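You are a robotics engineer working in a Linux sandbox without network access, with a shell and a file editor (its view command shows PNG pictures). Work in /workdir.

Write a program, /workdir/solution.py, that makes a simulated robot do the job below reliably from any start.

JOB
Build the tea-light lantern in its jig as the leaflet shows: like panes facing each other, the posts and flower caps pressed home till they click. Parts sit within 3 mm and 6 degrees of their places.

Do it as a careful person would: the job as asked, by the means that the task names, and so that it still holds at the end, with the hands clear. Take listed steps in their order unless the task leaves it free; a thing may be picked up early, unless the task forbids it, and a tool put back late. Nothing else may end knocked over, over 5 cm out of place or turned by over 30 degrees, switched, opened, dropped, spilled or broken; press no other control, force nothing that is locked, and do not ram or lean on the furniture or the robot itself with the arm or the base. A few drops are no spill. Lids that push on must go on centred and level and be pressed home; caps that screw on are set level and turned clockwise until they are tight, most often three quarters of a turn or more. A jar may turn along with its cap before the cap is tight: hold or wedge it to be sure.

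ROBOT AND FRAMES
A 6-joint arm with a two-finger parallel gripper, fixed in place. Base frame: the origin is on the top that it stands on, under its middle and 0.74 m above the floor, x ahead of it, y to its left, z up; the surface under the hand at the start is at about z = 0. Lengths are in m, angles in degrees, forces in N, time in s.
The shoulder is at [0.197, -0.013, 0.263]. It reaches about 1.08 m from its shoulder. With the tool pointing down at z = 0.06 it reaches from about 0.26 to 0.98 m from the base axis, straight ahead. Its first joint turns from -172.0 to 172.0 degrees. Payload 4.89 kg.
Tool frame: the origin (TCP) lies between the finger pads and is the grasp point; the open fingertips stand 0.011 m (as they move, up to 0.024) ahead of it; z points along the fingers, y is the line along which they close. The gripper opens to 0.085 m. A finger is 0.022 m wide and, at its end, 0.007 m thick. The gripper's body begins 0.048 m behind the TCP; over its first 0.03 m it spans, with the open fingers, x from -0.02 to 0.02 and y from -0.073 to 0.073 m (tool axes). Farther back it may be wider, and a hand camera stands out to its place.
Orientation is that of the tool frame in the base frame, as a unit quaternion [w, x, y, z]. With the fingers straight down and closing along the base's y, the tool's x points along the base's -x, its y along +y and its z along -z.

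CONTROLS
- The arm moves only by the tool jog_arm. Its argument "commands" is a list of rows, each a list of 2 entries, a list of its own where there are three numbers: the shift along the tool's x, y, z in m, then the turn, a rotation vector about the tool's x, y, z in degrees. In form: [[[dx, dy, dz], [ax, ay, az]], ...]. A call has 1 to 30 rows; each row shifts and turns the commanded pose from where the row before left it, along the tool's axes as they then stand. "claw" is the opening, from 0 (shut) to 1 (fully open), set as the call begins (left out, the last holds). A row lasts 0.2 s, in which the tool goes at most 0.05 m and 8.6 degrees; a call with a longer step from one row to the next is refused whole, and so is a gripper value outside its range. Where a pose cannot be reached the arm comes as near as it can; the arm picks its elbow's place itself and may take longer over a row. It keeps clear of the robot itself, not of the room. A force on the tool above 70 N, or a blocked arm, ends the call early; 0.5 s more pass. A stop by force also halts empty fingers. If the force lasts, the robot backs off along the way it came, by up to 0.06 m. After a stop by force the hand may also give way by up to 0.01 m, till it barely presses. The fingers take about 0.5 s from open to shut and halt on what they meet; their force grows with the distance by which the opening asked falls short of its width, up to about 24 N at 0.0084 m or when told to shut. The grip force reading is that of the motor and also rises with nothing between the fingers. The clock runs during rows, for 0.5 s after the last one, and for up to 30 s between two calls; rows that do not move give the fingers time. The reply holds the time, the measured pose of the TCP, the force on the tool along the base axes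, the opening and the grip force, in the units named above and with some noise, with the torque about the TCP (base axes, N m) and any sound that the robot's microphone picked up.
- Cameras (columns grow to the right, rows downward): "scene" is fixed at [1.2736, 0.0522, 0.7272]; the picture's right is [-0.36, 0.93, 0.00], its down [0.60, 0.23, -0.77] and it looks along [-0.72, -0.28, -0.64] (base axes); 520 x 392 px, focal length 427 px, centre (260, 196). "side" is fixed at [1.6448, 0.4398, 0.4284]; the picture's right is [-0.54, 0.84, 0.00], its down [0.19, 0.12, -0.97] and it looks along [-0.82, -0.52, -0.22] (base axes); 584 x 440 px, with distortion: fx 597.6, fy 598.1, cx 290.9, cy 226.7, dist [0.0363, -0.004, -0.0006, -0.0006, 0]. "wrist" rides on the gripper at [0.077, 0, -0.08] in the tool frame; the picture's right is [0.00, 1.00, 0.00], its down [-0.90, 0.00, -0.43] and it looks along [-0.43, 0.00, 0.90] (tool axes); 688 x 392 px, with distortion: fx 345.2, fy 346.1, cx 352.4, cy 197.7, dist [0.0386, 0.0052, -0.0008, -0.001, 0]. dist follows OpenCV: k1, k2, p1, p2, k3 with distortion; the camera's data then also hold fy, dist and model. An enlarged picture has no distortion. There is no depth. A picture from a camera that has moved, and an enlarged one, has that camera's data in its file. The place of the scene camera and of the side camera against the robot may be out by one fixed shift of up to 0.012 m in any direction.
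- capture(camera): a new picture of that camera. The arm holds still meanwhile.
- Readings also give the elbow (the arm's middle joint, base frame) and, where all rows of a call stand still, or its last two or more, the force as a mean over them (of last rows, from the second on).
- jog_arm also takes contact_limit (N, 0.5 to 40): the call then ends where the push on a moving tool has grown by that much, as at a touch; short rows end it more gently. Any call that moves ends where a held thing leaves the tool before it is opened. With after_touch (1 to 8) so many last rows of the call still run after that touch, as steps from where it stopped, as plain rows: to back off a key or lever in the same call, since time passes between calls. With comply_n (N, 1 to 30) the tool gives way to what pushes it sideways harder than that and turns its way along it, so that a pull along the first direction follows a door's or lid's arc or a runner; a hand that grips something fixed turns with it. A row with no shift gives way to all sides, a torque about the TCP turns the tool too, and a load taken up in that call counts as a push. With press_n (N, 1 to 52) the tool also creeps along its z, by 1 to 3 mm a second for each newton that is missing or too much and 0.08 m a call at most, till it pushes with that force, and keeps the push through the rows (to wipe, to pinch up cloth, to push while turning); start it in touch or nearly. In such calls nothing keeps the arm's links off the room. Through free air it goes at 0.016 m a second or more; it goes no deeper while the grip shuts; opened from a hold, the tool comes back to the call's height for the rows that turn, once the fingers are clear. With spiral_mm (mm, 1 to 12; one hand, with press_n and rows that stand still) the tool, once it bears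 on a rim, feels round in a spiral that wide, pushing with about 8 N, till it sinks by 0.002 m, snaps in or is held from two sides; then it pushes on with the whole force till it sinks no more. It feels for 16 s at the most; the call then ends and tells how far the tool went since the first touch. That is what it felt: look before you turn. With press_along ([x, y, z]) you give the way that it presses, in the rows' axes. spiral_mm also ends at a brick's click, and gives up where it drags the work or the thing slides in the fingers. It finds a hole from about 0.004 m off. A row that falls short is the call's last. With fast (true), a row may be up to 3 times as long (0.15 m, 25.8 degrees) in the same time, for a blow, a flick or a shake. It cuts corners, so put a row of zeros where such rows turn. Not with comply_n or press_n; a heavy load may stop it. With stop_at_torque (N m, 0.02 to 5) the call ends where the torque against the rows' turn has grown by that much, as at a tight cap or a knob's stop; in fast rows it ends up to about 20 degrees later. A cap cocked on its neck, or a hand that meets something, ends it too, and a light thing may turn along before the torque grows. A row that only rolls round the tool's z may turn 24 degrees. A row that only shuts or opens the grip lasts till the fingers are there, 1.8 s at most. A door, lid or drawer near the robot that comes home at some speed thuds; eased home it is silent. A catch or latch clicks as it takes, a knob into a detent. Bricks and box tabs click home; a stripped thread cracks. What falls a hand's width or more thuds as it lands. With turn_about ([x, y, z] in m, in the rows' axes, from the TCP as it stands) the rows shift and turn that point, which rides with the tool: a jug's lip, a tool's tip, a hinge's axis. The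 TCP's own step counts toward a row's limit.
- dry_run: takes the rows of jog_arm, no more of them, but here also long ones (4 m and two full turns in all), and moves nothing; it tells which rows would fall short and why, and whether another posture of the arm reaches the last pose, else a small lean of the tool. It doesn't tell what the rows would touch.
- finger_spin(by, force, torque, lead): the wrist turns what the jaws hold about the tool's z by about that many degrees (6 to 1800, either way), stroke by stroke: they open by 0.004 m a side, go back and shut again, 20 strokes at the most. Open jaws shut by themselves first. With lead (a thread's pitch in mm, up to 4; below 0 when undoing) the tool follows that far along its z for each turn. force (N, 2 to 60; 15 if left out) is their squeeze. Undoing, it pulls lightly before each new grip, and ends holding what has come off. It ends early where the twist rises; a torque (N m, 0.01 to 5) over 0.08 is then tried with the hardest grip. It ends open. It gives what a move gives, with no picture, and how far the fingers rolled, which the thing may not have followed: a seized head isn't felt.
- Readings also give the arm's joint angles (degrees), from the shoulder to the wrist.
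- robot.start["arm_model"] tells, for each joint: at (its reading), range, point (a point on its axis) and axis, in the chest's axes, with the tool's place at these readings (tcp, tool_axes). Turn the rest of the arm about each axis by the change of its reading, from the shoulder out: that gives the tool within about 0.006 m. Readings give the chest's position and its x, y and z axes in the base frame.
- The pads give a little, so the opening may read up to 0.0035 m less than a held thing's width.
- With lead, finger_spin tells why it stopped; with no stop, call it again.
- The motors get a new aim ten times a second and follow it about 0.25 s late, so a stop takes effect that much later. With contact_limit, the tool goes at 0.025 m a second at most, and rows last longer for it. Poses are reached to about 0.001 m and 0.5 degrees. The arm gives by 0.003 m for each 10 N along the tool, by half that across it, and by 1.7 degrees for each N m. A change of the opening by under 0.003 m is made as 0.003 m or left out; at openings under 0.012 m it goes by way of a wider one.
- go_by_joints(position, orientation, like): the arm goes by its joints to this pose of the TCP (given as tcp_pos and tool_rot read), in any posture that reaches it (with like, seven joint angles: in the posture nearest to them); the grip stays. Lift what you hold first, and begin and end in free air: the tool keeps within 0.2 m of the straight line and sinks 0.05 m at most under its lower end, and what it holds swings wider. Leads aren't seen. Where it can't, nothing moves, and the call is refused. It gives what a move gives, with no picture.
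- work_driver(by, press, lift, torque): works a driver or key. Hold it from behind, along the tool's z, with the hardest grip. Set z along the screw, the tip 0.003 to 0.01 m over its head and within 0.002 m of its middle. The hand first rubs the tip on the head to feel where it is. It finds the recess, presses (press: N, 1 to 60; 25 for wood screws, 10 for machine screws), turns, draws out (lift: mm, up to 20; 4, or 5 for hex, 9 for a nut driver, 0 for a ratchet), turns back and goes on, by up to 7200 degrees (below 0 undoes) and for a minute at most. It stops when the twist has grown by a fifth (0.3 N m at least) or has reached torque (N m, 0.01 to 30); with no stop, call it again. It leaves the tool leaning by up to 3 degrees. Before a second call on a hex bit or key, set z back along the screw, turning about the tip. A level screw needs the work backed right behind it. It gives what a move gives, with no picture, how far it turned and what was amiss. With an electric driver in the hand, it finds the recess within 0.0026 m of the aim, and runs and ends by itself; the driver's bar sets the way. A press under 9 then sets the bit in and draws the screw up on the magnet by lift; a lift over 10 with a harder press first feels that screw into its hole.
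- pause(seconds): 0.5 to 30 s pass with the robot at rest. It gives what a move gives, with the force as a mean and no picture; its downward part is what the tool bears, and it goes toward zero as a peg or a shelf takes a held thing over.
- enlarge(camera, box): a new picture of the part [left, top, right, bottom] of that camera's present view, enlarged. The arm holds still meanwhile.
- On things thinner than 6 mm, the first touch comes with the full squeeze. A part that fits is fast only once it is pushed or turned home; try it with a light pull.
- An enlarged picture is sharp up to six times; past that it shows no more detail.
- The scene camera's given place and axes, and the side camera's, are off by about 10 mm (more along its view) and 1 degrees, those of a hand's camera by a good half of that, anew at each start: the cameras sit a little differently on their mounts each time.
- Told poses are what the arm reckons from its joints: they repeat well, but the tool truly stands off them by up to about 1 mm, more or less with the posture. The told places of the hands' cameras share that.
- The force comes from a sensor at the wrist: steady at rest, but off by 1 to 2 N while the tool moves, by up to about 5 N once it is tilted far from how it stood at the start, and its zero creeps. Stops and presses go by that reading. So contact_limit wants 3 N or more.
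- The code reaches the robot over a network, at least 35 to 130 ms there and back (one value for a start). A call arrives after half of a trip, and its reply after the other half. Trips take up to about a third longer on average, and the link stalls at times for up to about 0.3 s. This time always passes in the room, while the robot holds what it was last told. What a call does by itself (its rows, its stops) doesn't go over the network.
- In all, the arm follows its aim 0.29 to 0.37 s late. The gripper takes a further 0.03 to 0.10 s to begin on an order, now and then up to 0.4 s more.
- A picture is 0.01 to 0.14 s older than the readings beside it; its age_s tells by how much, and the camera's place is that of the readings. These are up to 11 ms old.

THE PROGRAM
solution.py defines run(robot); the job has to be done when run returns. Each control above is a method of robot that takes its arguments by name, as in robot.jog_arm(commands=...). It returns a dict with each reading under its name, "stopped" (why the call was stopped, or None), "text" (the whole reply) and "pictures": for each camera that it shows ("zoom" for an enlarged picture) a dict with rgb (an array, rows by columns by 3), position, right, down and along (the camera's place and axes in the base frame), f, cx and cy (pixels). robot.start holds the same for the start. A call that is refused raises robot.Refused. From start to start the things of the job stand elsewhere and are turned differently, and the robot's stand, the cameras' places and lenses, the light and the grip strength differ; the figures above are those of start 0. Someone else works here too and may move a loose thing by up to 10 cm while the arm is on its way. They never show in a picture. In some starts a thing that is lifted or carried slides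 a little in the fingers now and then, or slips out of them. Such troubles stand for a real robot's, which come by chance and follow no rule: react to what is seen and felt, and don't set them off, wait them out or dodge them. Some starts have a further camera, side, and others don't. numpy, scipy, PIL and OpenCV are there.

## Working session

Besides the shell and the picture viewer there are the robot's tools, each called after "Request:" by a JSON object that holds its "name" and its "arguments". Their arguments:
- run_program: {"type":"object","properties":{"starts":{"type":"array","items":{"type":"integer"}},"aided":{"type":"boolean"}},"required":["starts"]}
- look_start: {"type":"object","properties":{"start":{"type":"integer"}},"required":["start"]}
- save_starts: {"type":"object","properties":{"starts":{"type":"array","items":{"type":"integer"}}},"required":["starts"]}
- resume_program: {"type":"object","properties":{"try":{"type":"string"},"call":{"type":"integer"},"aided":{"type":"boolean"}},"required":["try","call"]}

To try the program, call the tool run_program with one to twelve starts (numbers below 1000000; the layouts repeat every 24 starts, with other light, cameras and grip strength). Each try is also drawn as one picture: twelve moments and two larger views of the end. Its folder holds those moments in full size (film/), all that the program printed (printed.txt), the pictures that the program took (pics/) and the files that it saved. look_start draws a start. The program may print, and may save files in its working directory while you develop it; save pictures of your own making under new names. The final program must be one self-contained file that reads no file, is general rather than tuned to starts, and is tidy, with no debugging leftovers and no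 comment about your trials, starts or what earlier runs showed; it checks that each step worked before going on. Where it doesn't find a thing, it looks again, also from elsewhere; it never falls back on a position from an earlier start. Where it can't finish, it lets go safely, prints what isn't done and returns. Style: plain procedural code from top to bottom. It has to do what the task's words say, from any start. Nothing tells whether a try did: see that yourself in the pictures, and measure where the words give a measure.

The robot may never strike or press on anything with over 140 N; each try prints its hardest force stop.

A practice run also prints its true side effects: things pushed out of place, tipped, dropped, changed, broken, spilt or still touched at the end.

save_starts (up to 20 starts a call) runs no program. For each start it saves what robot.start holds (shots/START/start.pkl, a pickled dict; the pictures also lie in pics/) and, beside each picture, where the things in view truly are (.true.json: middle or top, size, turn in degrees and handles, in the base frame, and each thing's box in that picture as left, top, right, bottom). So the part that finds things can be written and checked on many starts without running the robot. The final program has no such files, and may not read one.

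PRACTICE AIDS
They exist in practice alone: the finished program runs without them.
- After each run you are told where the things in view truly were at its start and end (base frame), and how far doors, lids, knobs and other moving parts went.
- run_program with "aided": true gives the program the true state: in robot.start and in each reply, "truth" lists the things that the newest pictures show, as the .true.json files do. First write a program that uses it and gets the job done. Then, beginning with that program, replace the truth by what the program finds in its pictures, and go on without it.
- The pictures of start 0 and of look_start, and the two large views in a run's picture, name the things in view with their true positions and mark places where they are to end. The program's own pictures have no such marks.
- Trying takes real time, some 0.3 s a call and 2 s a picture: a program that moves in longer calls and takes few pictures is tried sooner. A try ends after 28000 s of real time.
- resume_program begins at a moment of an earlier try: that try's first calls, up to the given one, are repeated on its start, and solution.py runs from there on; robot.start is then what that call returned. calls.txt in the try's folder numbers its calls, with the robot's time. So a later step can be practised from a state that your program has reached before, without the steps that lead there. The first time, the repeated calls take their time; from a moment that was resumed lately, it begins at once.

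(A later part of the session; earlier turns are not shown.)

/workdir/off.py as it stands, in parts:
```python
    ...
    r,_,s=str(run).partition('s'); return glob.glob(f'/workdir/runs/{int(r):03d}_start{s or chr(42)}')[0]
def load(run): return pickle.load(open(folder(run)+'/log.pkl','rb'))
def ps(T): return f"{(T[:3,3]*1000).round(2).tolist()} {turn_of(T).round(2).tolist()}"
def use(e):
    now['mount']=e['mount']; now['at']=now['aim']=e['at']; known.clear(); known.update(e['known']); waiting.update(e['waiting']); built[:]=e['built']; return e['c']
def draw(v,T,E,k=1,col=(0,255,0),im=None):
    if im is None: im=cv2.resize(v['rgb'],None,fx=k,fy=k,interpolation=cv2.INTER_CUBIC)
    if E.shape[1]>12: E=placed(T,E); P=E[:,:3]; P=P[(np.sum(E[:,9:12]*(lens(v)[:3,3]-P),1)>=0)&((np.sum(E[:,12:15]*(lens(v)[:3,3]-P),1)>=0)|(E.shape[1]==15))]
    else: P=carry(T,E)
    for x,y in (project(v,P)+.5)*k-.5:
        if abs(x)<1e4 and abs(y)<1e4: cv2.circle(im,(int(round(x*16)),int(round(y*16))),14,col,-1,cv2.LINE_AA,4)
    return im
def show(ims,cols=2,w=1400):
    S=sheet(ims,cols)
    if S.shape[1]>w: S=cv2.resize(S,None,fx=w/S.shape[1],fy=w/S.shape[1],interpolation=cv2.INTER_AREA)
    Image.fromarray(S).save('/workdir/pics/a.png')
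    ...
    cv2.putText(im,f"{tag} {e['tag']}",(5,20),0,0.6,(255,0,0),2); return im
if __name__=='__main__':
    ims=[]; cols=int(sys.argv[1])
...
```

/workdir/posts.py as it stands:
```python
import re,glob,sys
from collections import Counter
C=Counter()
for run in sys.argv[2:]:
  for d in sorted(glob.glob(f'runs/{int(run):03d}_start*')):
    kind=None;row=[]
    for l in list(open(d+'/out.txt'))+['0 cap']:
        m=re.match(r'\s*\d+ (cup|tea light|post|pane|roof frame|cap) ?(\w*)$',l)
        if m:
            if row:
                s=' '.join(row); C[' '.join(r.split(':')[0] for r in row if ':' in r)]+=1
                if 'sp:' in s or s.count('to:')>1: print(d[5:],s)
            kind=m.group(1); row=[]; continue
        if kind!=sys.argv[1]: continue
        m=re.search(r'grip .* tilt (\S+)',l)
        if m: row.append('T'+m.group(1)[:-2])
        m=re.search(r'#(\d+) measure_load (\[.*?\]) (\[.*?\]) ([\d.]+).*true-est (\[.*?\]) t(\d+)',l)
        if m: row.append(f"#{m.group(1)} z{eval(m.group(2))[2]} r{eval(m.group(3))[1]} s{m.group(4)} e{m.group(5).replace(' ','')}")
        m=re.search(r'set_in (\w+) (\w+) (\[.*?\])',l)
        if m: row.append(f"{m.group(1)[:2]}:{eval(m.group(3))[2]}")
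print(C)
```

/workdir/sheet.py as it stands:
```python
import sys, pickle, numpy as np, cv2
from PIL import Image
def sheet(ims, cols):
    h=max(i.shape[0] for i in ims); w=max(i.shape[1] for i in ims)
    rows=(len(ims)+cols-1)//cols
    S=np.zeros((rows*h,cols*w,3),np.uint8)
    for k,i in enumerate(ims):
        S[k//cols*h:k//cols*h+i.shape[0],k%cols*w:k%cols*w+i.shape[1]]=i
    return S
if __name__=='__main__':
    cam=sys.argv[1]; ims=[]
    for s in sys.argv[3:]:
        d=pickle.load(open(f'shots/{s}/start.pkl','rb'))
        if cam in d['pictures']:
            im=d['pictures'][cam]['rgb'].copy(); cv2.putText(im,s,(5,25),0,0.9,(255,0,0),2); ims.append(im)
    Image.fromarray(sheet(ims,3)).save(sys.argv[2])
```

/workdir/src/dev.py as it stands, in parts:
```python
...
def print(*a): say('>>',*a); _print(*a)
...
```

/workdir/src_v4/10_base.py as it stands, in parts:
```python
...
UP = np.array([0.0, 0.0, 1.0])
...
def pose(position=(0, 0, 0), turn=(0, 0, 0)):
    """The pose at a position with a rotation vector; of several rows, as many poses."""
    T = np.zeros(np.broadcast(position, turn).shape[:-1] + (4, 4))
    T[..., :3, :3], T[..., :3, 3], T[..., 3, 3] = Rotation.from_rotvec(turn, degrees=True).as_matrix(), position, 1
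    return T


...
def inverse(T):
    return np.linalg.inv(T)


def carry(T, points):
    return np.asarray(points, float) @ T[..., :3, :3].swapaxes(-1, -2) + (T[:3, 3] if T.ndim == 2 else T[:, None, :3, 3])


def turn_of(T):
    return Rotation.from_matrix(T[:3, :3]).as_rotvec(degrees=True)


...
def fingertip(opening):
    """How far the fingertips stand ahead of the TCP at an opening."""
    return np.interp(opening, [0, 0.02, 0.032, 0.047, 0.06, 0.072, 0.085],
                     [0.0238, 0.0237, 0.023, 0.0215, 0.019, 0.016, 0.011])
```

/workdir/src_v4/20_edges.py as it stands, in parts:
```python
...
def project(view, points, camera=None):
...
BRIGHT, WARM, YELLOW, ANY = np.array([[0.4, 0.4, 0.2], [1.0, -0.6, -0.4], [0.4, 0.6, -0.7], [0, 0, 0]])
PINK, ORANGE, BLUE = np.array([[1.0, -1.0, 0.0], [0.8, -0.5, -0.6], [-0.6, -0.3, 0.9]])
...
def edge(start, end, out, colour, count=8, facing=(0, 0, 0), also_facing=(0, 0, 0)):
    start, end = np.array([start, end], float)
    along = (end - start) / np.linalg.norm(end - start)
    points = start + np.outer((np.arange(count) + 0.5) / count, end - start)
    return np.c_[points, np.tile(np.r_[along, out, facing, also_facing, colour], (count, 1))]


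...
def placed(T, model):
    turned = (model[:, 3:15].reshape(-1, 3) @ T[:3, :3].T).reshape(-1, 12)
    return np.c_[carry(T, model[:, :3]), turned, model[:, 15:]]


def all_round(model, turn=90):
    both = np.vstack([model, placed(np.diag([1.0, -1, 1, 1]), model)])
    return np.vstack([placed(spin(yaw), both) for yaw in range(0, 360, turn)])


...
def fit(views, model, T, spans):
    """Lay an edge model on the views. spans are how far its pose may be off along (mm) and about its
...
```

Request:
{"name": "run_program", "arguments": {"starts": [61,62,63,64,65,66,67,68,69,70,71,72], "aided": true}}

```text
start 61: the program ran to its end; ended at 675 s after 412 calls; force stops 0; side effects: none; picture: runs/036_start61/film.png
truly, at the start (base frame, m): brass cup middle [0.58, 0.385, 0.006], turned -74.0 degrees; pink tea light middle [0.637, 0.498, 0.008], turned 129.0 degrees; orange pane middle [0.466, 0.068, 0.054], turned -150.0 degrees; blue pane middle [0.366, 0.01, 0.054], turned -150.0 degrees; orange pane middle [0.395, -0.039, 0.054], turned -150.0 degrees; blue pane middle [0.494, 0.019, 0.054], turned -150.0 degrees; roof frame middle [0.78, 0.265, 0.011], turned 70.0 degrees; corner post middle [0.383, 0.192, 0.068], turned -131.0 degrees; corner post middle [0.347, 0.15, 0.068], turned -131.0 degrees; corner post middle [0.311, 0.109, 0.068], turned -131.0 degrees; corner post middle [0.275, 0.067, 0.068], turned -131.0 degrees; flower cap middle [0.775, 0.5, 0.026], turned -102.0 degrees; flower cap middle [0.826, 0.489, 0.026], turned -52.0 degrees; flower cap middle [0.877, 0.479, 0.026], turned -2.0 degrees; flower cap middle [0.928, 0.468, 0.026], turned 48.0 degrees; pane stand middle [0.43, 0.015, 0.013], turned -150.0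 degrees
truly, at the end (base frame, m): brass cup middle [0.555, 0.223, 0.033], turned -90.0 degrees; pink tea light middle [0.555, 0.223, 0.037], turned 127.0 degrees; orange pane middle [0.521, 0.257, 0.075], turned -135.0 degrees; blue pane middle [0.59, 0.257, 0.075], turned 135.0 degrees; orange pane middle [0.59, 0.189, 0.075], turned -135.0 degrees; blue pane middle [0.522, 0.189, 0.075], turned -45.0 degrees; roof frame middle [0.556, 0.223, 0.136], turned 46.0 degrees; corner post middle [0.555, 0.291, 0.075], turned -135.0 degrees; corner post middle [0.488, 0.223, 0.075], turned -135.0 degrees; corner post middle [0.556, 0.155, 0.075], turned -135.0 degrees; corner post middle [0.623, 0.223, 0.075], turned -135.0 degrees; flower cap middle [0.555, 0.291, 0.144], turned -119.0 degrees; flower cap middle [0.488, 0.222, 0.144], turned -54.0 degrees; flower cap middle [0.557, 0.155, 0.144], turned -35.0 degrees; flower cap middle [0.624, 0.223, 0.144], turned 61.0 degrees; lantern foot middle [0.555, 0.223, 0.02], turned -135.0 degrees
The pane: it would not go in.
The pane: it has to be put down and taken anew.
The lantern is built.

start 62: the program ran to its end; ended at 544 s after 339 calls; force stops 0; side effects: none; picture: runs/036_start62/film.png
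truly, at the start (base frame, m): brass cup middle [0.111, -0.45, 0.006], turned -131.0 degrees; pink tea light middle [0.166, -0.62, 0.008], turned 136.0 degrees; orange pane middle [0.287, -0.801, 0.054], turned -91.0 degrees; blue pane middle [0.286, -0.916, 0.054], turned -91.0 degrees; orange pane middle [0.343, -0.917, 0.054], turned -91.0 degrees; blue pane middle [0.344, -0.802, 0.054], turned -91.0 degrees; roof frame middle [0.394, -0.322, 0.011], turned 4.0 degrees; corner post middle [0.175, -0.766, 0.068], turned -89.0 degrees; corner post middle [0.176, -0.821, 0.068], turned -89.0 degrees; corner post middle [0.177, -0.876, 0.068], turned -89.0 degrees; corner post middle [0.178, -0.931, 0.068], turned -89.0 degrees; flower cap middle [0.265, -0.159, 0.026], turned -72.0 degrees; flower cap middle [0.314, -0.143, 0.026], turned -22.0 degrees; flower cap middle [0.363, -0.126, 0.026], turned 28.0 degrees; flower cap middle [0.413, -0.11, 0.026], turned 78.0 degrees; post stand middle [0.177, -0.849, 0.01], turned -89.0 degrees
truly, at the end (base frame, m): brass cup middle [0.286, -0.551, 0.033], turned -119.0 degrees; pink tea light middle [0.286, -0.551, 0.037], turned 137.0 degrees; orange pane middle [0.285, -0.502, 0.075], turned 0.0 degrees; blue pane middle [0.333, -0.551, 0.075], turned -90.0 degrees; orange pane middle [0.286, -0.598, 0.075], turned 180.0 degrees; blue pane middle [0.237, -0.551, 0.075], turned -90.0 degrees; roof frame middle [0.285, -0.551, 0.136], turned 0.0 degrees; corner post middle [0.237, -0.503, 0.075], turned -90.0 degrees; corner post middle [0.333, -0.503, 0.075], turned -90.0 degrees; corner post middle [0.237, -0.599, 0.075], turned -90.0 degrees; corner post middle [0.333, -0.599, 0.075], turned -180.0 degrees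; flower cap middle [0.333, -0.599, 0.144], turned -60.0 degrees; flower cap middle [0.237, -0.599, 0.144], turned -56.0 degrees; flower cap middle [0.237, -0.503, 0.144], turned -4.0 degrees; flower cap middle [0.333, -0.503, 0.144], turned 30.0 degrees; lantern foot middle [0.285, -0.551, 0.02], turned -90.0 degrees
The lantern is built.

start 63: the program ran to its end; ended at 496 s after 340 calls; force stops 0; side effects: none; picture: runs/036_start63/film.png
truly, at the start (base frame, m): brass cup middle [0.722, -0.217, 0.006], turned 25.0 degrees; pink tea light middle [0.476, -0.148, 0.008], turned -67.0 degrees; orange pane middle [0.307, -0.409, 0.054], turned 171.0 degrees; blue pane middle [0.194, -0.392, 0.054], turned 171.0 degrees; orange pane middle [0.185, -0.448, 0.054], turned 171.0 degrees; blue pane middle [0.299, -0.465, 0.054], turned 171.0 degrees; roof frame middle [0.718, -0.341, 0.011], turned 171.0 degrees; corner post middle [0.313, -0.182, 0.068], turned -160.0 degrees; corner post middle [0.261, -0.201, 0.068], turned -160.0 degrees; corner post middle [0.21, -0.22, 0.068], turned -160.0 degrees; corner post middle [0.158, -0.24, 0.068], turned -160.0 degrees; flower cap middle [0.935, -0.196, 0.026], turned -178.0 degrees; flower cap middle [0.937, -0.248, 0.026], turned -128.0 degrees; flower cap middle [0.939, -0.3, 0.026], turned -78.0 degrees; flower cap middle [0.94, -0.352, 0.026], turned -28.0 degrees; lantern foot middle [0.55, -0.285, 0.02], turned 180.0 degrees
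truly, at the end (base frame, m): brass cup middle [0.55, -0.285, 0.033], turned 12.0 degrees; pink tea light middle [0.55, -0.285, 0.037], turned -98.0 degrees; orange pane middle [0.551, -0.238, 0.075], turned 179.0 degrees; blue pane middle [0.599, -0.285, 0.075], turned -91.0 degrees; orange pane middle [0.55, -0.334, 0.075], turned 180.0 degrees; blue pane middle [0.502, -0.285, 0.075], turned -90.0 degrees; roof frame middle [0.551, -0.286, 0.136], turned 180.0 degrees; corner post middle [0.598, -0.238, 0.075], turned 180.0 degrees; corner post middle [0.503, -0.237, 0.075], turned -90.0 degrees; corner post middle [0.502, -0.333, 0.075], turned 180.0 degrees; corner post middle [0.598, -0.334, 0.075], turned -90.0 degrees; flower cap middle [0.599, -0.238, 0.144], turned 165.0 degrees; flower cap middle [0.503, -0.238, 0.144], turned -146.0 degrees; flower cap middle [0.599, -0.334, 0.144], turned -80.0 degrees; flower cap middle [0.503, -0.334, 0.144], turned -45.0 degrees; lantern foot middle [0.55, -0.285, 0.02], turned 180.0 degrees
The lantern is built.

start 64: the program ran to its end; ended at 489 s after 339 calls; force stops 0; side effects: none; picture: runs/036_start64/film.png
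truly, at the start (base frame, m): brass cup middle [0.525, 0.437, 0.006], turned 87.0 degrees; pink tea light middle [0.834, 0.643, 0.008], turned 172.0 degrees; orange pane middle [0.437, 0.021, 0.054], turned -152.0 degrees; blue pane middle [0.336, -0.034, 0.054], turned -152.0 degrees; orange pane middle [0.363, -0.084, 0.054], turned -152.0 degrees; blue pane middle [0.464, -0.029, 0.054], turned -152.0 degrees; roof frame middle [0.859, 0.267, 0.011], turned -145.0 degrees; corner post middle [0.346, 0.306, 0.068], turned -115.0 degrees; corner post middle [0.323, 0.256, 0.068], turned -115.0 degrees; corner post middle [0.3, 0.206, 0.068], turned -115.0 degrees; corner post middle [0.277, 0.156, 0.068], turned -115.0 degrees; flower cap middle [0.625, 0.558, 0.026], turned -118.0 degrees; flower cap middle [0.671, 0.534, 0.026], turned -68.0 degrees; flower cap middle [0.717, 0.509, 0.026], turned -18.0 degrees; flower cap middle [0.763, 0.484, 0.026], turned 32.0 degrees; post stand middle [0.312, 0.231, 0.01], turned -115.0 degrees
truly, at the end (base frame, m): brass cup middle [0.555, 0.224, 0.033], turned 73.0 degrees; pink tea light middle [0.556, 0.223, 0.037], turned -173.0 degrees; orange pane middle [0.521, 0.257, 0.075], turned -135.0 degrees; blue pane middle [0.59, 0.257, 0.075], turned -45.0 degrees; orange pane middle [0.59, 0.189, 0.075], turned -135.0 degrees; blue pane middle [0.522, 0.189, 0.075], turned -45.0 degrees; roof frame middle [0.556, 0.223, 0.136], turned -135.0 degrees; corner post middle [0.488, 0.223, 0.075], turned -135.0 degrees; corner post middle [0.556, 0.291, 0.075], turned -135.0 degrees; corner post middle [0.556, 0.155, 0.075], turned -135.0 degrees; corner post middle [0.624, 0.223, 0.075], turned -135.0 degrees; flower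 cap middle [0.556, 0.291, 0.144], turned -150.0 degrees; flower cap middle [0.556, 0.155, 0.144], turned -90.0 degrees; flower cap middle [0.624, 0.224, 0.144], turned -34.0 degrees; flower cap middle [0.488, 0.223, 0.144], turned 31.0 degrees; lantern foot middle [0.556, 0.223, 0.02], turned -135.0 degrees
The lantern is built.

start 65: the program ran to its end; ended at 527 s after 343 calls; force stops 0; side effects: none; picture: runs/036_start65/film.png
truly, at the start (base frame, m): brass cup middle [0.468, 0.32, 0.006], turned 84.0 degrees; pink tea light middle [0.669, 0.044, 0.008], turned -179.0 degrees; orange pane middle [0.543, 0.003, 0.054], turned -139.0 degrees; blue pane middle [0.456, -0.072, 0.054], turned -139.0 degrees; orange pane middle [0.494, -0.116, 0.054], turned -139.0 degrees; blue pane middle [0.581, -0.04, 0.054], turned -139.0 degrees; roof frame middle [0.789, 0.262, 0.011], turned -53.0 degrees; corner post middle [0.462, 0.071, 0.068], turned -128.0 degrees; corner post middle [0.428, 0.027, 0.068], turned -128.0 degrees; corner post middle [0.394, -0.016, 0.068], turned -128.0 degrees; corner post middle [0.36, -0.059, 0.068], turned -128.0 degrees; flower cap middle [0.804, 0.491, 0.026], turned -148.0 degrees; flower cap middle [0.832, 0.447, 0.026], turned -98.0 degrees; flower cap middle [0.859, 0.403, 0.026], turned -48.0 degrees; flower cap middle [0.886, 0.359, 0.026], turned 2.0 degrees; lantern foot middle [0.59, 0.187, 0.02], turned -135.0 degrees
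truly, at the end (base frame, m): brass cup middle [0.59, 0.187, 0.033], turned 75.0 degrees; pink tea light middle [0.59, 0.187, 0.037], turned -147.0 degrees; orange pane middle [0.625, 0.154, 0.075], turned -135.0 degrees; blue pane middle [0.625, 0.221, 0.075], turned -45.0 degrees; orange pane middle [0.557, 0.222, 0.075], turned -135.0 degrees; blue pane middle [0.556, 0.153, 0.075], turned -45.0 degrees; roof frame middle [0.591, 0.187, 0.136], turned -45.0 degrees; corner post middle [0.591, 0.119, 0.075], turned -135.0 degrees; corner post middle [0.523, 0.187, 0.075], turned -135.0 degrees; corner post middle [0.591, 0.255, 0.075], turned -45.0 degrees; corner post middle [0.659, 0.187, 0.075], turned -45.0 degrees; flower cap middle [0.659, 0.187, 0.144], turned 165.0 degrees; flower cap middle [0.591, 0.119, 0.144], turned -114.0 degrees; flower cap middle [0.523, 0.188, 0.144], turned -64.0 degrees; flower cap middle [0.592, 0.255, 0.144], turned 0.0 degrees; lantern foot middle [0.591, 0.187, 0.02], turned -135.0 degrees
The lantern is built.

start 66: the program ran to its end; ended at 560 s after 353 calls; force stops 0; side effects: none; picture: runs/036_start66/film.png
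truly, at the start (base frame, m): brass cup middle [0.418, -0.444, 0.006], turned -3.0 degrees; pink tea light middle [0.372, -0.236, 0.008], turned 118.0 degrees; orange pane middle [0.333, -0.771, 0.054], turned -66.0 degrees; blue pane middle [0.379, -0.876, 0.054], turned -66.0 degrees; orange pane middle [0.431, -0.853, 0.054], turned -66.0 degrees; blue pane middle [0.385, -0.748, 0.054], turned -66.0 degrees; roof frame middle [0.307, -0.358, 0.011], turned 2.0 degrees; corner post middle [0.085, -0.722, 0.068], turned -81.0 degrees; corner post middle [0.094, -0.776, 0.068], turned -81.0 degrees; corner post middle [0.103, -0.83, 0.068], turned -81.0 degrees; corner post middle [0.111, -0.885, 0.068], turned -81.0 degrees; flower cap middle [0.25, -0.132, 0.026], turned -98.0 degrees; flower cap middle [0.302, -0.139, 0.026], turned -48.0 degrees; flower cap middle [0.353, -0.146, 0.026], turned 2.0 degrees; flower cap middle [0.405, -0.153, 0.026], turned 52.0 degrees; lantern foot middle [0.285, -0.55, 0.02], turned -90.0 degrees
truly, at the end (base frame, m): brass cup middle [0.286, -0.551, 0.033], turned -17.0 degrees; pink tea light middle [0.287, -0.551, 0.037], turned 101.0 degrees; orange pane middle [0.237, -0.551, 0.075], turned -90.0 degrees; blue pane middle [0.286, -0.502, 0.075], turned 0.0 degrees; orange pane middle [0.334, -0.551, 0.075], turned -90.0 degrees; blue pane middle [0.286, -0.599, 0.075], turned 0.0 degrees; roof frame middle [0.285, -0.551, 0.136], turned 0.0 degrees; corner post middle [0.334, -0.599, 0.075], turned -90.0 degrees; corner post middle [0.238, -0.599, 0.075], turned -90.0 degrees; corner post middle [0.238, -0.503, 0.075], turned -90.0 degrees; corner post middle [0.334, -0.503, 0.075], turned -90.0 degrees; flower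 cap middle [0.334, -0.503, 0.144], turned -105.0 degrees; flower cap middle [0.333, -0.599, 0.144], turned -56.0 degrees; flower cap middle [0.237, -0.599, 0.144], turned -34.0 degrees; flower cap middle [0.238, -0.503, 0.144], turned 0.0 degrees; lantern foot middle [0.286, -0.551, 0.02], turned -90.0 degrees
The lantern is built.

start 67: the program ran to its end; ended at 525 s after 335 calls; force stops 0; side effects: none; picture: runs/036_start67/film.png
truly, at the start (base frame, m): brass cup middle [0.541, 0.485, 0.006], turned -15.0 degrees; pink tea light middle [0.707, 0.445, 0.008], turned 95.0 degrees; orange pane middle [0.462, -0.024, 0.054], turned -125.0 degrees; blue pane middle [0.396, -0.118, 0.054], turned -125.0 degrees; orange pane middle [0.442, -0.151, 0.054], turned -125.0 degrees; blue pane middle [0.508, -0.057, 0.054], turned -125.0 degrees; roof frame middle [0.785, 0.331, 0.011], turned 74.0 degrees; corner post middle [0.383, 0.152, 0.068], turned -117.0 degrees; corner post middle [0.358, 0.103, 0.068], turned -117.0 degrees; corner post middle [0.333, 0.054, 0.068], turned -117.0 degrees; corner post middle [0.308, 0.005, 0.068], turned -117.0 degrees; flower cap middle [0.83, 0.501, 0.026], turned -139.0 degrees; flower cap middle [0.864, 0.462, 0.026], turned -89.0 degrees; flower cap middle [0.898, 0.422, 0.026], turned -39.0 degrees; flower cap middle [0.933, 0.383, 0.026], turned 11.0 degrees; post stand middle [0.345, 0.078, 0.01], turned -117.0 degrees
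truly, at the end (base frame, m): brass cup middle [0.591, 0.188, 0.033], turned -44.0 degrees; pink tea light middle [0.591, 0.188, 0.037], turned 64.0 degrees; orange pane middle [0.558, 0.222, 0.075], turned -135.0 degrees; blue pane middle [0.625, 0.221, 0.075], turned -45.0 degrees; orange pane middle [0.625, 0.153, 0.075], turned -135.0 degrees; blue pane middle [0.557, 0.154, 0.075], turned -45.0 degrees; roof frame middle [0.591, 0.188, 0.136], turned 45.0 degrees; corner post middle [0.591, 0.255, 0.075], turned -135.0 degrees; corner post middle [0.523, 0.187, 0.075], turned -135.0 degrees; corner post middle [0.591, 0.12, 0.075], turned -135.0 degrees; corner post middle [0.659, 0.188, 0.075], turned -45.0 degrees; flower cap middle [0.591, 0.256, 0.144], turned -164.0 degrees; flower cap middle [0.523, 0.187, 0.144], turned -114.0 degrees; flower cap middle [0.659, 0.188, 0.144], turned -65.0 degrees; flower cap middle [0.592, 0.12, 0.144], turned -42.0 degrees; lantern foot middle [0.591, 0.188, 0.02], turned -135.0 degrees
The lantern is built.

start 68: the program ran to its end; ended at 506 s after 336 calls; force stops 0; side effects: none; picture: runs/036_start68/film.png
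truly, at the start (base frame, m): brass cup middle [0.43, 0.313, 0.006], turned 99.0 degrees; pink tea light middle [0.689, 0.122, 0.008], turned 3.0 degrees; orange pane middle [0.482, 0.076, 0.054], turned -133.0 degrees; blue pane middle [0.404, -0.009, 0.054], turned -133.0 degrees; orange pane middle [0.446, -0.047, 0.054], turned -133.0 degrees; blue pane middle [0.524, 0.037, 0.054], turned -133.0 degrees; roof frame middle [0.835, 0.284, 0.011], turned -133.0 degrees; corner post middle [0.406, 0.176, 0.068], turned -157.0 degrees; corner post middle [0.355, 0.155, 0.068], turned -157.0 degrees; corner post middle [0.305, 0.134, 0.068], turned -157.0 degrees; corner post middle [0.254, 0.112, 0.068], turned -157.0 degrees; flower cap middle [0.725, 0.529, 0.026], turned -170.0 degrees; flower cap middle [0.733, 0.478, 0.026], turned -120.0 degrees; flower cap middle [0.742, 0.427, 0.026], turned -70.0 degrees; flower cap middle [0.751, 0.375, 0.026], turned -20.0 degrees; lantern foot middle [0.59, 0.187, 0.02], turned -135.0 degrees
truly, at the end (base frame, m): brass cup middle [0.591, 0.188, 0.033], turned 83.0 degrees; pink tea light middle [0.591, 0.187, 0.037], turned 3.0 degrees; orange pane middle [0.557, 0.221, 0.075], turned -135.0 degrees; blue pane middle [0.625, 0.221, 0.075], turned -45.0 degrees; orange pane middle [0.626, 0.154, 0.075], turned -135.0 degrees; blue pane middle [0.557, 0.154, 0.075], turned -45.0 degrees; roof frame middle [0.592, 0.188, 0.136], turned -135.0 degrees; corner post middle [0.591, 0.255, 0.075], turned -135.0 degrees; corner post middle [0.523, 0.187, 0.075], turned -135.0 degrees; corner post middle [0.591, 0.12, 0.075], turned -135.0 degrees; corner post middle [0.659, 0.187, 0.075], turned -135.0 degrees; flower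 cap middle [0.66, 0.188, 0.144], turned 150.0 degrees; flower cap middle [0.592, 0.12, 0.144], turned -176.0 degrees; flower cap middle [0.524, 0.188, 0.144], turned -95.0 degrees; flower cap middle [0.592, 0.256, 0.144], turned 0.0 degrees; lantern foot middle [0.591, 0.187, 0.02], turned -135.0 degrees
The lantern is built.

start 69: the program ran to its end; ended at 496 s after 338 calls; force stops 0; side effects: none; picture: runs/036_start69/film.png
truly, at the start (base frame, m): brass cup middle [0.665, -0.4, 0.006], turned -118.0 degrees; pink tea light middle [0.792, -0.019, 0.008], turned -12.0 degrees; orange pane middle [0.378, -0.364, 0.054], turned -174.0 degrees; blue pane middle [0.263, -0.377, 0.054], turned -174.0 degrees; orange pane middle [0.27, -0.434, 0.054], turned -174.0 degrees; blue pane middle [0.384, -0.421, 0.054], turned -174.0 degrees; roof frame middle [0.736, -0.262, 0.011], turned -167.0 degrees; corner post middle [0.419, -0.105, 0.068], turned -175.0 degrees; corner post middle [0.365, -0.11, 0.068], turned -175.0 degrees; corner post middle [0.31, -0.114, 0.068], turned -175.0 degrees; corner post middle [0.255, -0.119, 0.068], turned -175.0 degrees; flower cap middle [0.924, -0.181, 0.026], turned -143.0 degrees; flower cap middle [0.955, -0.223, 0.026], turned -93.0 degrees; flower cap middle [0.986, -0.265, 0.026], turned -43.0 degrees; flower cap middle [1.018, -0.306, 0.026], turned 7.0 degrees; lantern foot middle [0.55, -0.285, 0.02], turned 180.0 degrees
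truly, at the end (base frame, m): brass cup middle [0.55, -0.285, 0.033], turned -119.0 degrees; pink tea light middle [0.55, -0.284, 0.037], turned -56.0 degrees; orange pane middle [0.55, -0.236, 0.075], turned 180.0 degrees; blue pane middle [0.598, -0.284, 0.075], turned -90.0 degrees; orange pane middle [0.55, -0.333, 0.075], turned -180.0 degrees; blue pane middle [0.503, -0.285, 0.075], turned -90.0 degrees; roof frame middle [0.551, -0.285, 0.136], turned -180.0 degrees; corner post middle [0.598, -0.237, 0.075], turned -180.0 degrees; corner post middle [0.502, -0.237, 0.075], turned 180.0 degrees; corner post middle [0.502, -0.333, 0.075], turned 180.0 degrees; corner post middle [0.598, -0.333, 0.075], turned 180.0 degrees; flower cap middle [0.598, -0.237, 0.144], turned -165.0 degrees; flower cap middle [0.502, -0.237, 0.144], turned -99.0 degrees; flower cap middle [0.503, -0.333, 0.144], turned -64.0 degrees; flower cap middle [0.599, -0.333, 0.144], turned 18.0 degrees; lantern foot middle [0.55, -0.285, 0.02], turned -180.0 degrees
The lantern is built.

start 70: the program ran to its end; ended at 548 s after 365 calls; force stops 0; side effects: none; picture: runs/036_start70/film.png
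truly, at the start (base frame, m): brass cup middle [0.437, -0.432, 0.006], turned 28.0 degrees; pink tea light middle [0.789, -0.108, 0.008], turned -111.0 degrees; orange pane middle [0.306, -0.341, 0.054], turned -169.0 degrees; blue pane middle [0.193, -0.363, 0.054], turned -169.0 degrees; orange pane middle [0.204, -0.419, 0.054], turned -169.0 degrees; blue pane middle [0.317, -0.397, 0.054], turned -169.0 degrees; roof frame middle [0.74, -0.249, 0.011], turned -170.0 degrees; corner post middle [0.438, -0.128, 0.068], turned -169.0 degrees; corner post middle [0.384, -0.139, 0.068], turned -169.0 degrees; corner post middle [0.33, -0.15, 0.068], turned -169.0 degrees; corner post middle [0.276, -0.161, 0.068], turned -169.0 degrees; flower cap middle [0.927, -0.192, 0.026], turned -142.0 degrees; flower cap middle [0.959, -0.233, 0.026], turned -92.0 degrees; flower cap middle [0.991, -0.275, 0.026], turned -42.0 degrees; flower cap middle [1.023, -0.316, 0.026], turned 8.0 degrees; lantern foot middle [0.55, -0.285, 0.02], turned 180.0 degrees
truly, at the end (base frame, m): brass cup middle [0.55, -0.285, 0.033], turned 43.0 degrees; pink tea light middle [0.55, -0.285, 0.037], turned -98.0 degrees; orange pane middle [0.551, -0.334, 0.075], turned -180.0 degrees; blue pane middle [0.598, -0.285, 0.075], turned -90.0 degrees; orange pane middle [0.55, -0.238, 0.075], turned -180.0 degrees; blue pane middle [0.502, -0.286, 0.075], turned -90.0 degrees; roof frame middle [0.551, -0.286, 0.136], turned -180.0 degrees; corner post middle [0.598, -0.237, 0.075], turned 180.0 degrees; corner post middle [0.502, -0.238, 0.075], turned -180.0 degrees; corner post middle [0.502, -0.334, 0.075], turned -180.0 degrees; corner post middle [0.598, -0.333, 0.075], turned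 180.0 degrees; flower cap middle [0.598, -0.238, 0.144], turned -164.0 degrees; flower cap middle [0.502, -0.238, 0.144], turned -115.0 degrees; flower cap middle [0.503, -0.334, 0.144], turned -83.0 degrees; flower cap middle [0.599, -0.334, 0.144], turned -148.0 degrees; lantern foot middle [0.55, -0.285, 0.02], turned -180.0 degrees
The cap: it slipped out of the fingers.
The lantern is built.

start 71: the program ran to its end; ended at 507 s after 341 calls; force stops 0; side effects: none; picture: runs/036_start71/film.png
truly, at the start (base frame, m): brass cup middle [0.389, 0.247, 0.006], turned 153.0 degrees; pink tea light middle [0.548, 0.31, 0.008], turned -149.0 degrees; orange pane middle [0.526, -0.04, 0.054], turned -159.0 degrees; blue pane middle [0.419, -0.082, 0.054], turned -159.0 degrees; orange pane middle [0.44, -0.135, 0.054], turned -159.0 degrees; blue pane middle [0.547, -0.093, 0.054], turned -159.0 degrees; roof frame middle [0.811, 0.291, 0.011], turned -125.0 degrees; corner post middle [0.384, 0.086, 0.068], turned -119.0 degrees; corner post middle [0.357, 0.038, 0.068], turned -119.0 degrees; corner post middle [0.331, -0.01, 0.068], turned -119.0 degrees; corner post middle [0.304, -0.058, 0.068], turned -119.0 degrees; flower cap middle [0.814, 0.608, 0.026], turned -171.0 degrees; flower cap middle [0.822, 0.556, 0.026], turned -121.0 degrees; flower cap middle [0.83, 0.505, 0.026], turned -71.0 degrees; flower cap middle [0.838, 0.454, 0.026], turned -21.0 degrees; pane stand middle [0.483, -0.088, 0.013], turned -159.0 degrees
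truly, at the end (base frame, m): brass cup middle [0.591, 0.187, 0.033], turned 137.0 degrees; pink tea light middle [0.592, 0.188, 0.037], turned -147.0 degrees; orange pane middle [0.557, 0.222, 0.075], turned -135.0 degrees; blue pane middle [0.626, 0.221, 0.075], turned -45.0 degrees; orange pane middle [0.626, 0.153, 0.075], turned -135.0 degrees; blue pane middle [0.557, 0.154, 0.075], turned -45.0 degrees; roof frame middle [0.592, 0.188, 0.136], turned -135.0 degrees; corner post middle [0.591, 0.255, 0.075], turned -135.0 degrees; corner post middle [0.523, 0.187, 0.075], turned -135.0 degrees; corner post middle [0.591, 0.12, 0.075], turned -135.0 degrees; corner post middle [0.659, 0.188, 0.075], turned -45.0 degrees; flower cap middle [0.66, 0.188, 0.144], turned -180.0 degrees; flower cap middle [0.592, 0.12, 0.144], turned -159.0 degrees; flower cap middle [0.524, 0.187, 0.144], turned -97.0 degrees; flower cap middle [0.592, 0.255, 0.144], turned -45.0 degrees; lantern foot middle [0.591, 0.188, 0.02], turned -135.0 degrees
The lantern is built.

start 72: the program ran to its end; ended at 517 s after 338 calls; force stops 0; side effects: none; picture: runs/036_start72/film.png
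truly, at the start (base frame, m): brass cup middle [0.489, -0.433, 0.006], turned 7.0 degrees; pink tea light middle [0.929, -0.476, 0.008], turned -53.0 degrees; orange pane middle [0.347, -0.329, 0.054], turned -162.0 degrees; blue pane middle [0.238, -0.364, 0.054], turned -162.0 degrees; orange pane middle [0.255, -0.418, 0.054], turned -162.0 degrees; blue pane middle [0.364, -0.384, 0.054], turned -162.0 degrees; roof frame middle [0.777, -0.284, 0.011], turned -53.0 degrees; corner post middle [0.496, -0.146, 0.068], turned 163.0 degrees; corner post middle [0.443, -0.13, 0.068], turned 163.0 degrees; corner post middle [0.39, -0.114, 0.068], turned 163.0 degrees; corner post middle [0.338, -0.098, 0.068], turned 163.0 degrees; flower cap middle [0.935, -0.227, 0.026], turned 180.0 degrees; flower cap middle [0.935, -0.279, 0.026], turned -130.0 degrees; flower cap middle [0.935, -0.331, 0.026], turned -80.0 degrees; flower cap middle [0.935, -0.383, 0.026], turned -30.0 degrees; pane stand middle [0.301, -0.374, 0.013], turned -162.0 degrees
truly, at the end (base frame, m): brass cup middle [0.55, -0.286, 0.033], turned 20.0 degrees; pink tea light middle [0.551, -0.285, 0.037], turned -27.0 degrees; orange pane middle [0.55, -0.238, 0.075], turned 180.0 degrees; blue pane middle [0.598, -0.285, 0.075], turned -90.0 degrees; orange pane middle [0.55, -0.334, 0.075], turned 180.0 degrees; blue pane middle [0.502, -0.286, 0.075], turned -90.0 degrees; roof frame middle [0.551, -0.286, 0.136], turned -90.0 degrees; corner post middle [0.502, -0.334, 0.075], turned -180.0 degrees; corner post middle [0.502, -0.238, 0.075], turned -180.0 degrees; corner post middle [0.598, -0.238, 0.075], turned 180.0 degrees; corner post middle [0.598, -0.334, 0.075], turned -180.0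 degrees; flower cap middle [0.599, -0.238, 0.144], turned 166.0 degrees; flower cap middle [0.503, -0.238, 0.144], turned -144.0 degrees; flower cap middle [0.503, -0.334, 0.144], turned -109.0 degrees; flower cap middle [0.599, -0.334, 0.144], turned -30.0 degrees; lantern foot middle [0.55, -0.286, 0.02], turned 180.0 degrees
The lantern is built.
```

```bash
cd /workdir && python3 posts.py post 36 | cut -c1-200; python3 posts.py pane 36 | cut -c1-420;  python3 posts.py cap 36 | cut -c1-300; python3 r2.py 36 61 70 | cut -c1-200; grep -h "press_home \(28\|36\)" runs/036*/out.txt | wc -l
```

```text
036_start63 T0 #31 z0.1 r-0.1 s0.67 e[-0.2,-0.1,-0.2] #32 z0.0 r-0.1 s0.87 e[-0.3,-0.1,-0.2] to:10.8 8:10.8 8:10.7 sp:1.1
036_start64 T-10 #42 z1.1 r0.0 s0.59 e[0.2,-0.3,-0.3] #43 z0.0 r0.1 s0.92 e[0.3,-0.3,-0.3] to:10.5 8:10.4 8:10.4 sp:1.5
036_start66 T0 #30 z0.8 r0.3 s0.66 e[0.1,-0.3,0.2] #31 z0.0 r-0.3 s0.78 e[-0.1,-0.3,0.2] to:10.6 8:10.5 8:10.5 sp:1.3
036_start70 T0 #36 z0.9 r0.6 s0.72 e[-0.9,-0.6,1.1] #37 z0.0 r-0.0 s0.82 e[-0.9,-0.6,1.1] to:10.2 8:10.1 8:10.1 sp:0.8
036_start71 T10 #30 z0.1 r-0.0 s0.77 e[0.0,1.1,-0.3] #31 z0.0 r-0.0 s0.95 e[0.0,1.2,-0.3] to:10.1 8:10.3 8:10.2 sp:1.0
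036_start71 T-20 #42 z0.3 r-0.1 s0.71 e[-0.5,-1.4,0.3] #43 z0.0 r0.1 s0.93 e[-0.5,-1.4,0.3] to:10.0 8:10.0 8:9.9 sp:0.7
036_start72 T-10 #42 z-0.5 r0.3 s0.67 e[-0.9,-0.0,1.1] #43 z0.0 r0.0 s0.82 e[-0.9,0.0,1.1] to:9.9 8:9.8 8:9.8 sp:0.1
Counter({'to': 27, 'to 8': 12, 'to 8 8 sp': 7, 'to 8 8': 2})
036_start61 T-10 #62 z-7.2 r3.2 s0.83 e[1.2,0.2,6.6] to:97.1 #64 z-7.7 r3.8 s0.66 e[3.2,0.1,15.3] to:85.6 #66 z-1.8 r-0.0 s0.52 e[3.5,0.7,17.4] to:82.9 #68 z-1.9 r-0.1 s0.42 e[3.8,-0.3,19.4] to:80.9 T0 T-45 #84 z-1.5 r-0.2 s0.92 e[1.0,0.8,-0.5] to:27.7
036_start65 T0 #49 z-14.4 r2.0 s0.47 e[1.0,-0.1,-13.3] to:109.5 #51 z-14.7 r-2.0 s0.70 e[-0.1,-0.2,1.4] to:-1.2
Counter({'to': 46, 'to to to to to': 1, 'to to': 1})
Counter({'to': 48})
== 036_start61
376   >> pane: it would not go in.
433 downF .91 .89 #76 [563,546,1] t89 e1.6 tilt0 room-0.83. touch  >> pane: it has to be put down and taken anew.
514 downT .89 .82 #83 [483,484,2] t90 e0.9 tilt-45 room1.123. touch  OK
673   >> lantern is built.
== 036_start70
192 spiral  OK
483 !thud  >> cap: it slipped out of the fingers.
546 .58 .87 #96 [620,-465,3] t0 e1.1 tilt0 room3.16.  >> lantern is built.
0
```

```bash
cd /workdir && cat > t40.py <<'E'
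from off import *
ims=[]
for a in sys.argv[1:]:
    r,n=a.split(':'); e=load(r)[int(n)]; v=use(e); k=3
    raw=cv2.resize(v['rgb'],None,fx=k,fy=k,interpolation=cv2.INTER_CUBIC); im=draw(v,e['found'],e['model'],k)
    c=int(project(v,e['T'][None,:3,3])[0,0]*k); print(v['f'])
    ims+=[np.ascontiguousarray(raw[150:1000,c-110:c+110]),np.ascontiguousarray(im[150:1000,c-110:c+110])]
show(ims,8,1800)
E
python3 t40.py 36s61:62 36s65:49 33s40:59 33s43:56
```

```text
345.2
345.2
345.2
345.2
```

View /workdir/pics/a.png

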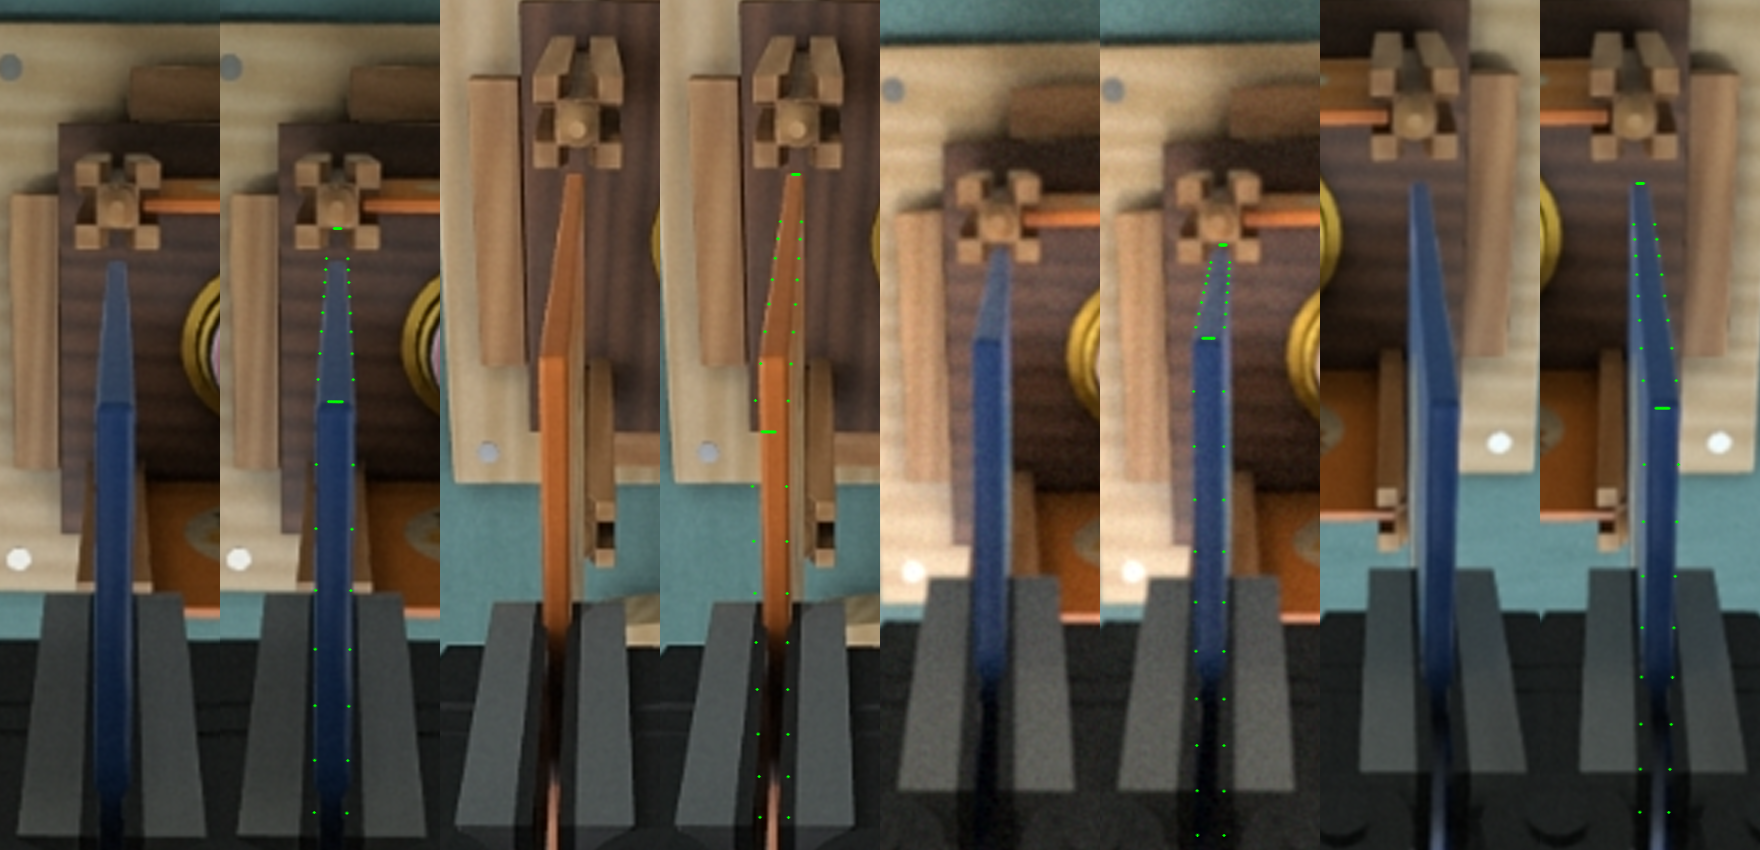

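```bash
cd /workdir && cat > t41.py <<'E'
from off import *
import os
if not os.path.exists('panes.pkl'):
    C=[]
    for d in sorted(glob.glob('runs/03[356]_start*')):
        L=pickle.load(open(d+'/log.pkl','rb')); seen=set()
        for i,e in enumerate(L):
            if e['tag']=='measure_load pane' and e['load'][0]['width']<.01 and e['load'][0]['low']>.056:
                e['c'].pop('maps',None); e['first']=e['step'] not in seen; seen.add(e['step']); C.append((d[5:8]+'s'+d[14:]+f':{i}',e))
    pickle.dump(C,open('panes.pkl','wb'))
C=pickle.load(open('panes.pkl','rb'))
def model(colour,zb=.025,xt=.04,ns=8,nt=7,ne=10,nb=10):
    top=all_round(edge((0,.0015,.096),(.04,.0015,.096),(0,1,0),colour,nt),180); top=top[top[:,0]<xt]
    sides=all_round(edge((.0425,.0015,zb),(.0425,.0015,.094),(0,1,0),colour,ns,(1,0,0)),180); sides=sides[sides[:,0]<0]
    ends=[edge((-.0425,-.0006,z),(-.0425,.0006,z),(-1,0,0),sh,n,(f,0,0)) for z,sh,f,n in ((.096,ANY,-1,ne),(.096,colour,1,ne),(0,colour,-1,nb))]
    return np.vstack([top,sides]+ends)
def trial(name,mk,spans,only_first=True):
    E=[];bad=[]
    for n,e in C:
        if only_first and not e['first']: continue
        v=use(e); hold,held=e['load']; pivot=pose(carry(inverse(held),(fingertip(hold["width"])-hold["inset"])*UP))
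        G,sh,_=fit([v],placed(inverse(pivot),mk(hold['colour'])),e['T'],spans); T=G@inverse(pivot)
        t=min((t for t in e['truth'] if 'pane' in t['name']),key=lambda t:np.linalg.norm(t['centre']-carry(T,.048*UP)))
        d=(carry(inverse(T),t['centre'])-.048*UP)*1000; r=turn_of(inverse(e['T'])@G)[1]; E.append([*d,r,sh])
        if abs(d[2])>3 or abs(r)>.8: bad.append(f"{n} t{hold['tilt']:.0f} z{d[2]:.0f} r{r:.1f} s{sh:.2f}")
    E=np.array(E); print(name,len(E),'median|e|',np.median(abs(E),0).round(2),'mean',np.median(E,0).round(2),bad)
if __name__=='__main__':
    col={'orange':ORANGE,'blue':BLUE}; col2={'orange':ORANGE,'blue':np.array([-.45,.05,.9])}
    trial('old',lambda c:model(col[c]),(.5,.5,25,.3,3.5,.5))
    trial('z40',lambda c:model(col[c]),(.5,.5,40,.3,3.5,.5))
    trial('z40 low',lambda c:model(col[c],.002,0,12),(.5,.5,40,.3,3.5,.5))
    trial('z40 low c2',lambda c:model(col2[c],.002,0,12),(.5,.5,40,.3,3.5,.5))
    trial('p.5 low',lambda c:model(col[c],.002,0,12),(.5,.5,40,.3,.5,.5))
    trial('p.5 low c2',lambda c:model(col2[c],.002,0,12),(.5,.5,40,.3,.5,.5))
E
python3 t41.py
```

```text
old 102 median|e| [0.34 0.27 0.7  0.21 0.79] mean [ 0.05 -0.   -0.08  0.03  0.79] ['033s40:59 t-10 z7 r0.9 s0.66', '033s41:72 t0 z-16 r-2.9 s0.61', '033s43:44 t0 z3 r0.6 s0.75', '036s64:63 t-10 z4 r0.7 s0.64', '036s65:49 t0 z-13 r2.0 s0.48', '036s69:49 t0 z-1 r-0.9 s0.86', '036s69:54 t0 z5 r0.5 s0.71', '036s71:58 t0 z-3 r0.5 s0.84', '036s72:63 t0 z17 r-3.4 s0.32']
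z40 102 median|e| [0.34 0.27 0.7  0.21 0.79] mean [ 0.04  0.   -0.07  0.02  0.79] ['033s40:59 t-10 z7 r0.9 s0.66', '033s41:72 t0 z-16 r-2.9 s0.61', '033s43:44 t0 z3 r0.6 s0.75', '036s64:63 t-10 z4 r0.7 s0.64', '036s69:49 t0 z-1 r-0.9 s0.86', '036s69:54 t0 z5 r0.5 s0.71', '036s71:58 t0 z-3 r0.5 s0.84', '036s72:63 t0 z18 r-3.4 s0.33']
z40 low 102 median|e| [0.34 0.27 0.65 0.21 0.88] mean [ 0.05  0.01 -0.06  0.01  0.88] ['033s40:59 t-10 z8 r0.9 s0.76', '033s41:72 t0 z-16 r-2.9 s0.69', '033s43:44 t0 z3 r0.6 s0.84', '033s46:62 t0 z-3 r-0.2 s0.81', '036s64:63 t-10 z4 r0.7 s0.74', '036s69:49 t0 z-1 r-0.9 s0.93', '036s69:54 t0 z5 r0.5 s0.78', '036s72:63 t0 z15 r-3.1 s0.43']
z40 low c2 102 median|e| [0.36 0.27 0.88 0.22 0.84] mean [ 0.05  0.04 -0.04 -0.02  0.84] ['033s39:62 t0 z28 r-3.9 s0.40', '033s40:59 t-10 z7 r0.4 s0.69', '033s41:72 t0 z-16 r-2.9 s0.69', '033s43:44 t0 z3 r0.6 s0.84', '033s46:62 t0 z-3 r-0.2 s0.76', '036s64:63 t-10 z4 r0.6 s0.67', '036s69:49 t0 z-1 r-0.9 s0.93', '036s69:54 t0 z5 r0.5 s0.78', '036s71:58 t0 z-3 r0.6 s0.88', '036s72:58 t0 z22 r-3.3 s0.36', '036s72:63 t0 z15 r-3.0 s0.41']
p.5 low 102 median|e| [0.39 0.28 0.7  0.14 0.87] mean [0.04 0.01 0.08 0.   0.87] ['033s40:59 t-10 z6 r0.1 s0.52', '033s41:72 t0 z-34 r-0.0 s0.57', '036s64:63 t-10 z3 r0.3 s0.69', '036s69:54 t0 z5 r0.3 s0.78']
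p.5 low c2 102 median|e| [0.37 0.27 0.7  0.14 0.84] mean [ 0.06  0.03  0.1  -0.02  0.84] ['033s40:59 t-10 z6 r0.3 s0.69', '033s41:72 t0 z-34 r-0.0 s0.57', '036s64:63 t-10 z3 r0.3 s0.69', '036s69:54 t0 z5 r0.3 s0.78']
```

```bash
cd /workdir && grep -h -A3 "#63 \|#58 " runs/036_start72/out.txt | cut -c1-150; python3 - <<'E'
from t41 import *
print([ (n,e['first'],e['step']) for n,e in C if '036s61' in n])
E
python3 t40.py 36s72:63 36s69:54 36s64:63 36s69:49
```

```text
  313   #58 measure_load [0.0, 0.1, -0.8] [-0.0, -0.1, -0.0] 0.69 | true-est [-0.2, -0.3, 0.3] t0
  313   #59 measure_lantern [-0.2, -0.1, 0.0] [0.0, 0.0, -0.0] 0.72 
  321    set_in touch True [-0.0, -0.1, -0.9] 110.7 [0.2, 0.2, 0.3]
  325   #60 is_seated [-0.0, -0.4, 0.0] [0.0, 0.0, -0.1] 0.61 
--
  344   #63 measure_load [0.1, 0.3, 0.6] [-0.0, -0.6, -0.1] 0.67 | true-est [0.5, 0.0, -0.5] t0
  344   #64 measure_lantern [-0.1, -0.1, 0.0] [0.0, 0.0, 0.0] 0.71 
  351    set_in touch True [-0.5, 0.4, 0.9] 111.0 [-0.2, 0.1, 1.4]
  355   #65 is_seated [-0.0, -0.4, 0.0] [0.0, 0.0, 0.2] 0.75 
[('036s61:47', True, 6), ('036s61:52', True, 7), ('036s61:57', True, 8), ('036s61:62', True, 9), ('036s61:64', False, 9), ('036s61:66', False, 9), ('036s61:68', False, 9)]
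345.2
345.2
345.2
345.2
```

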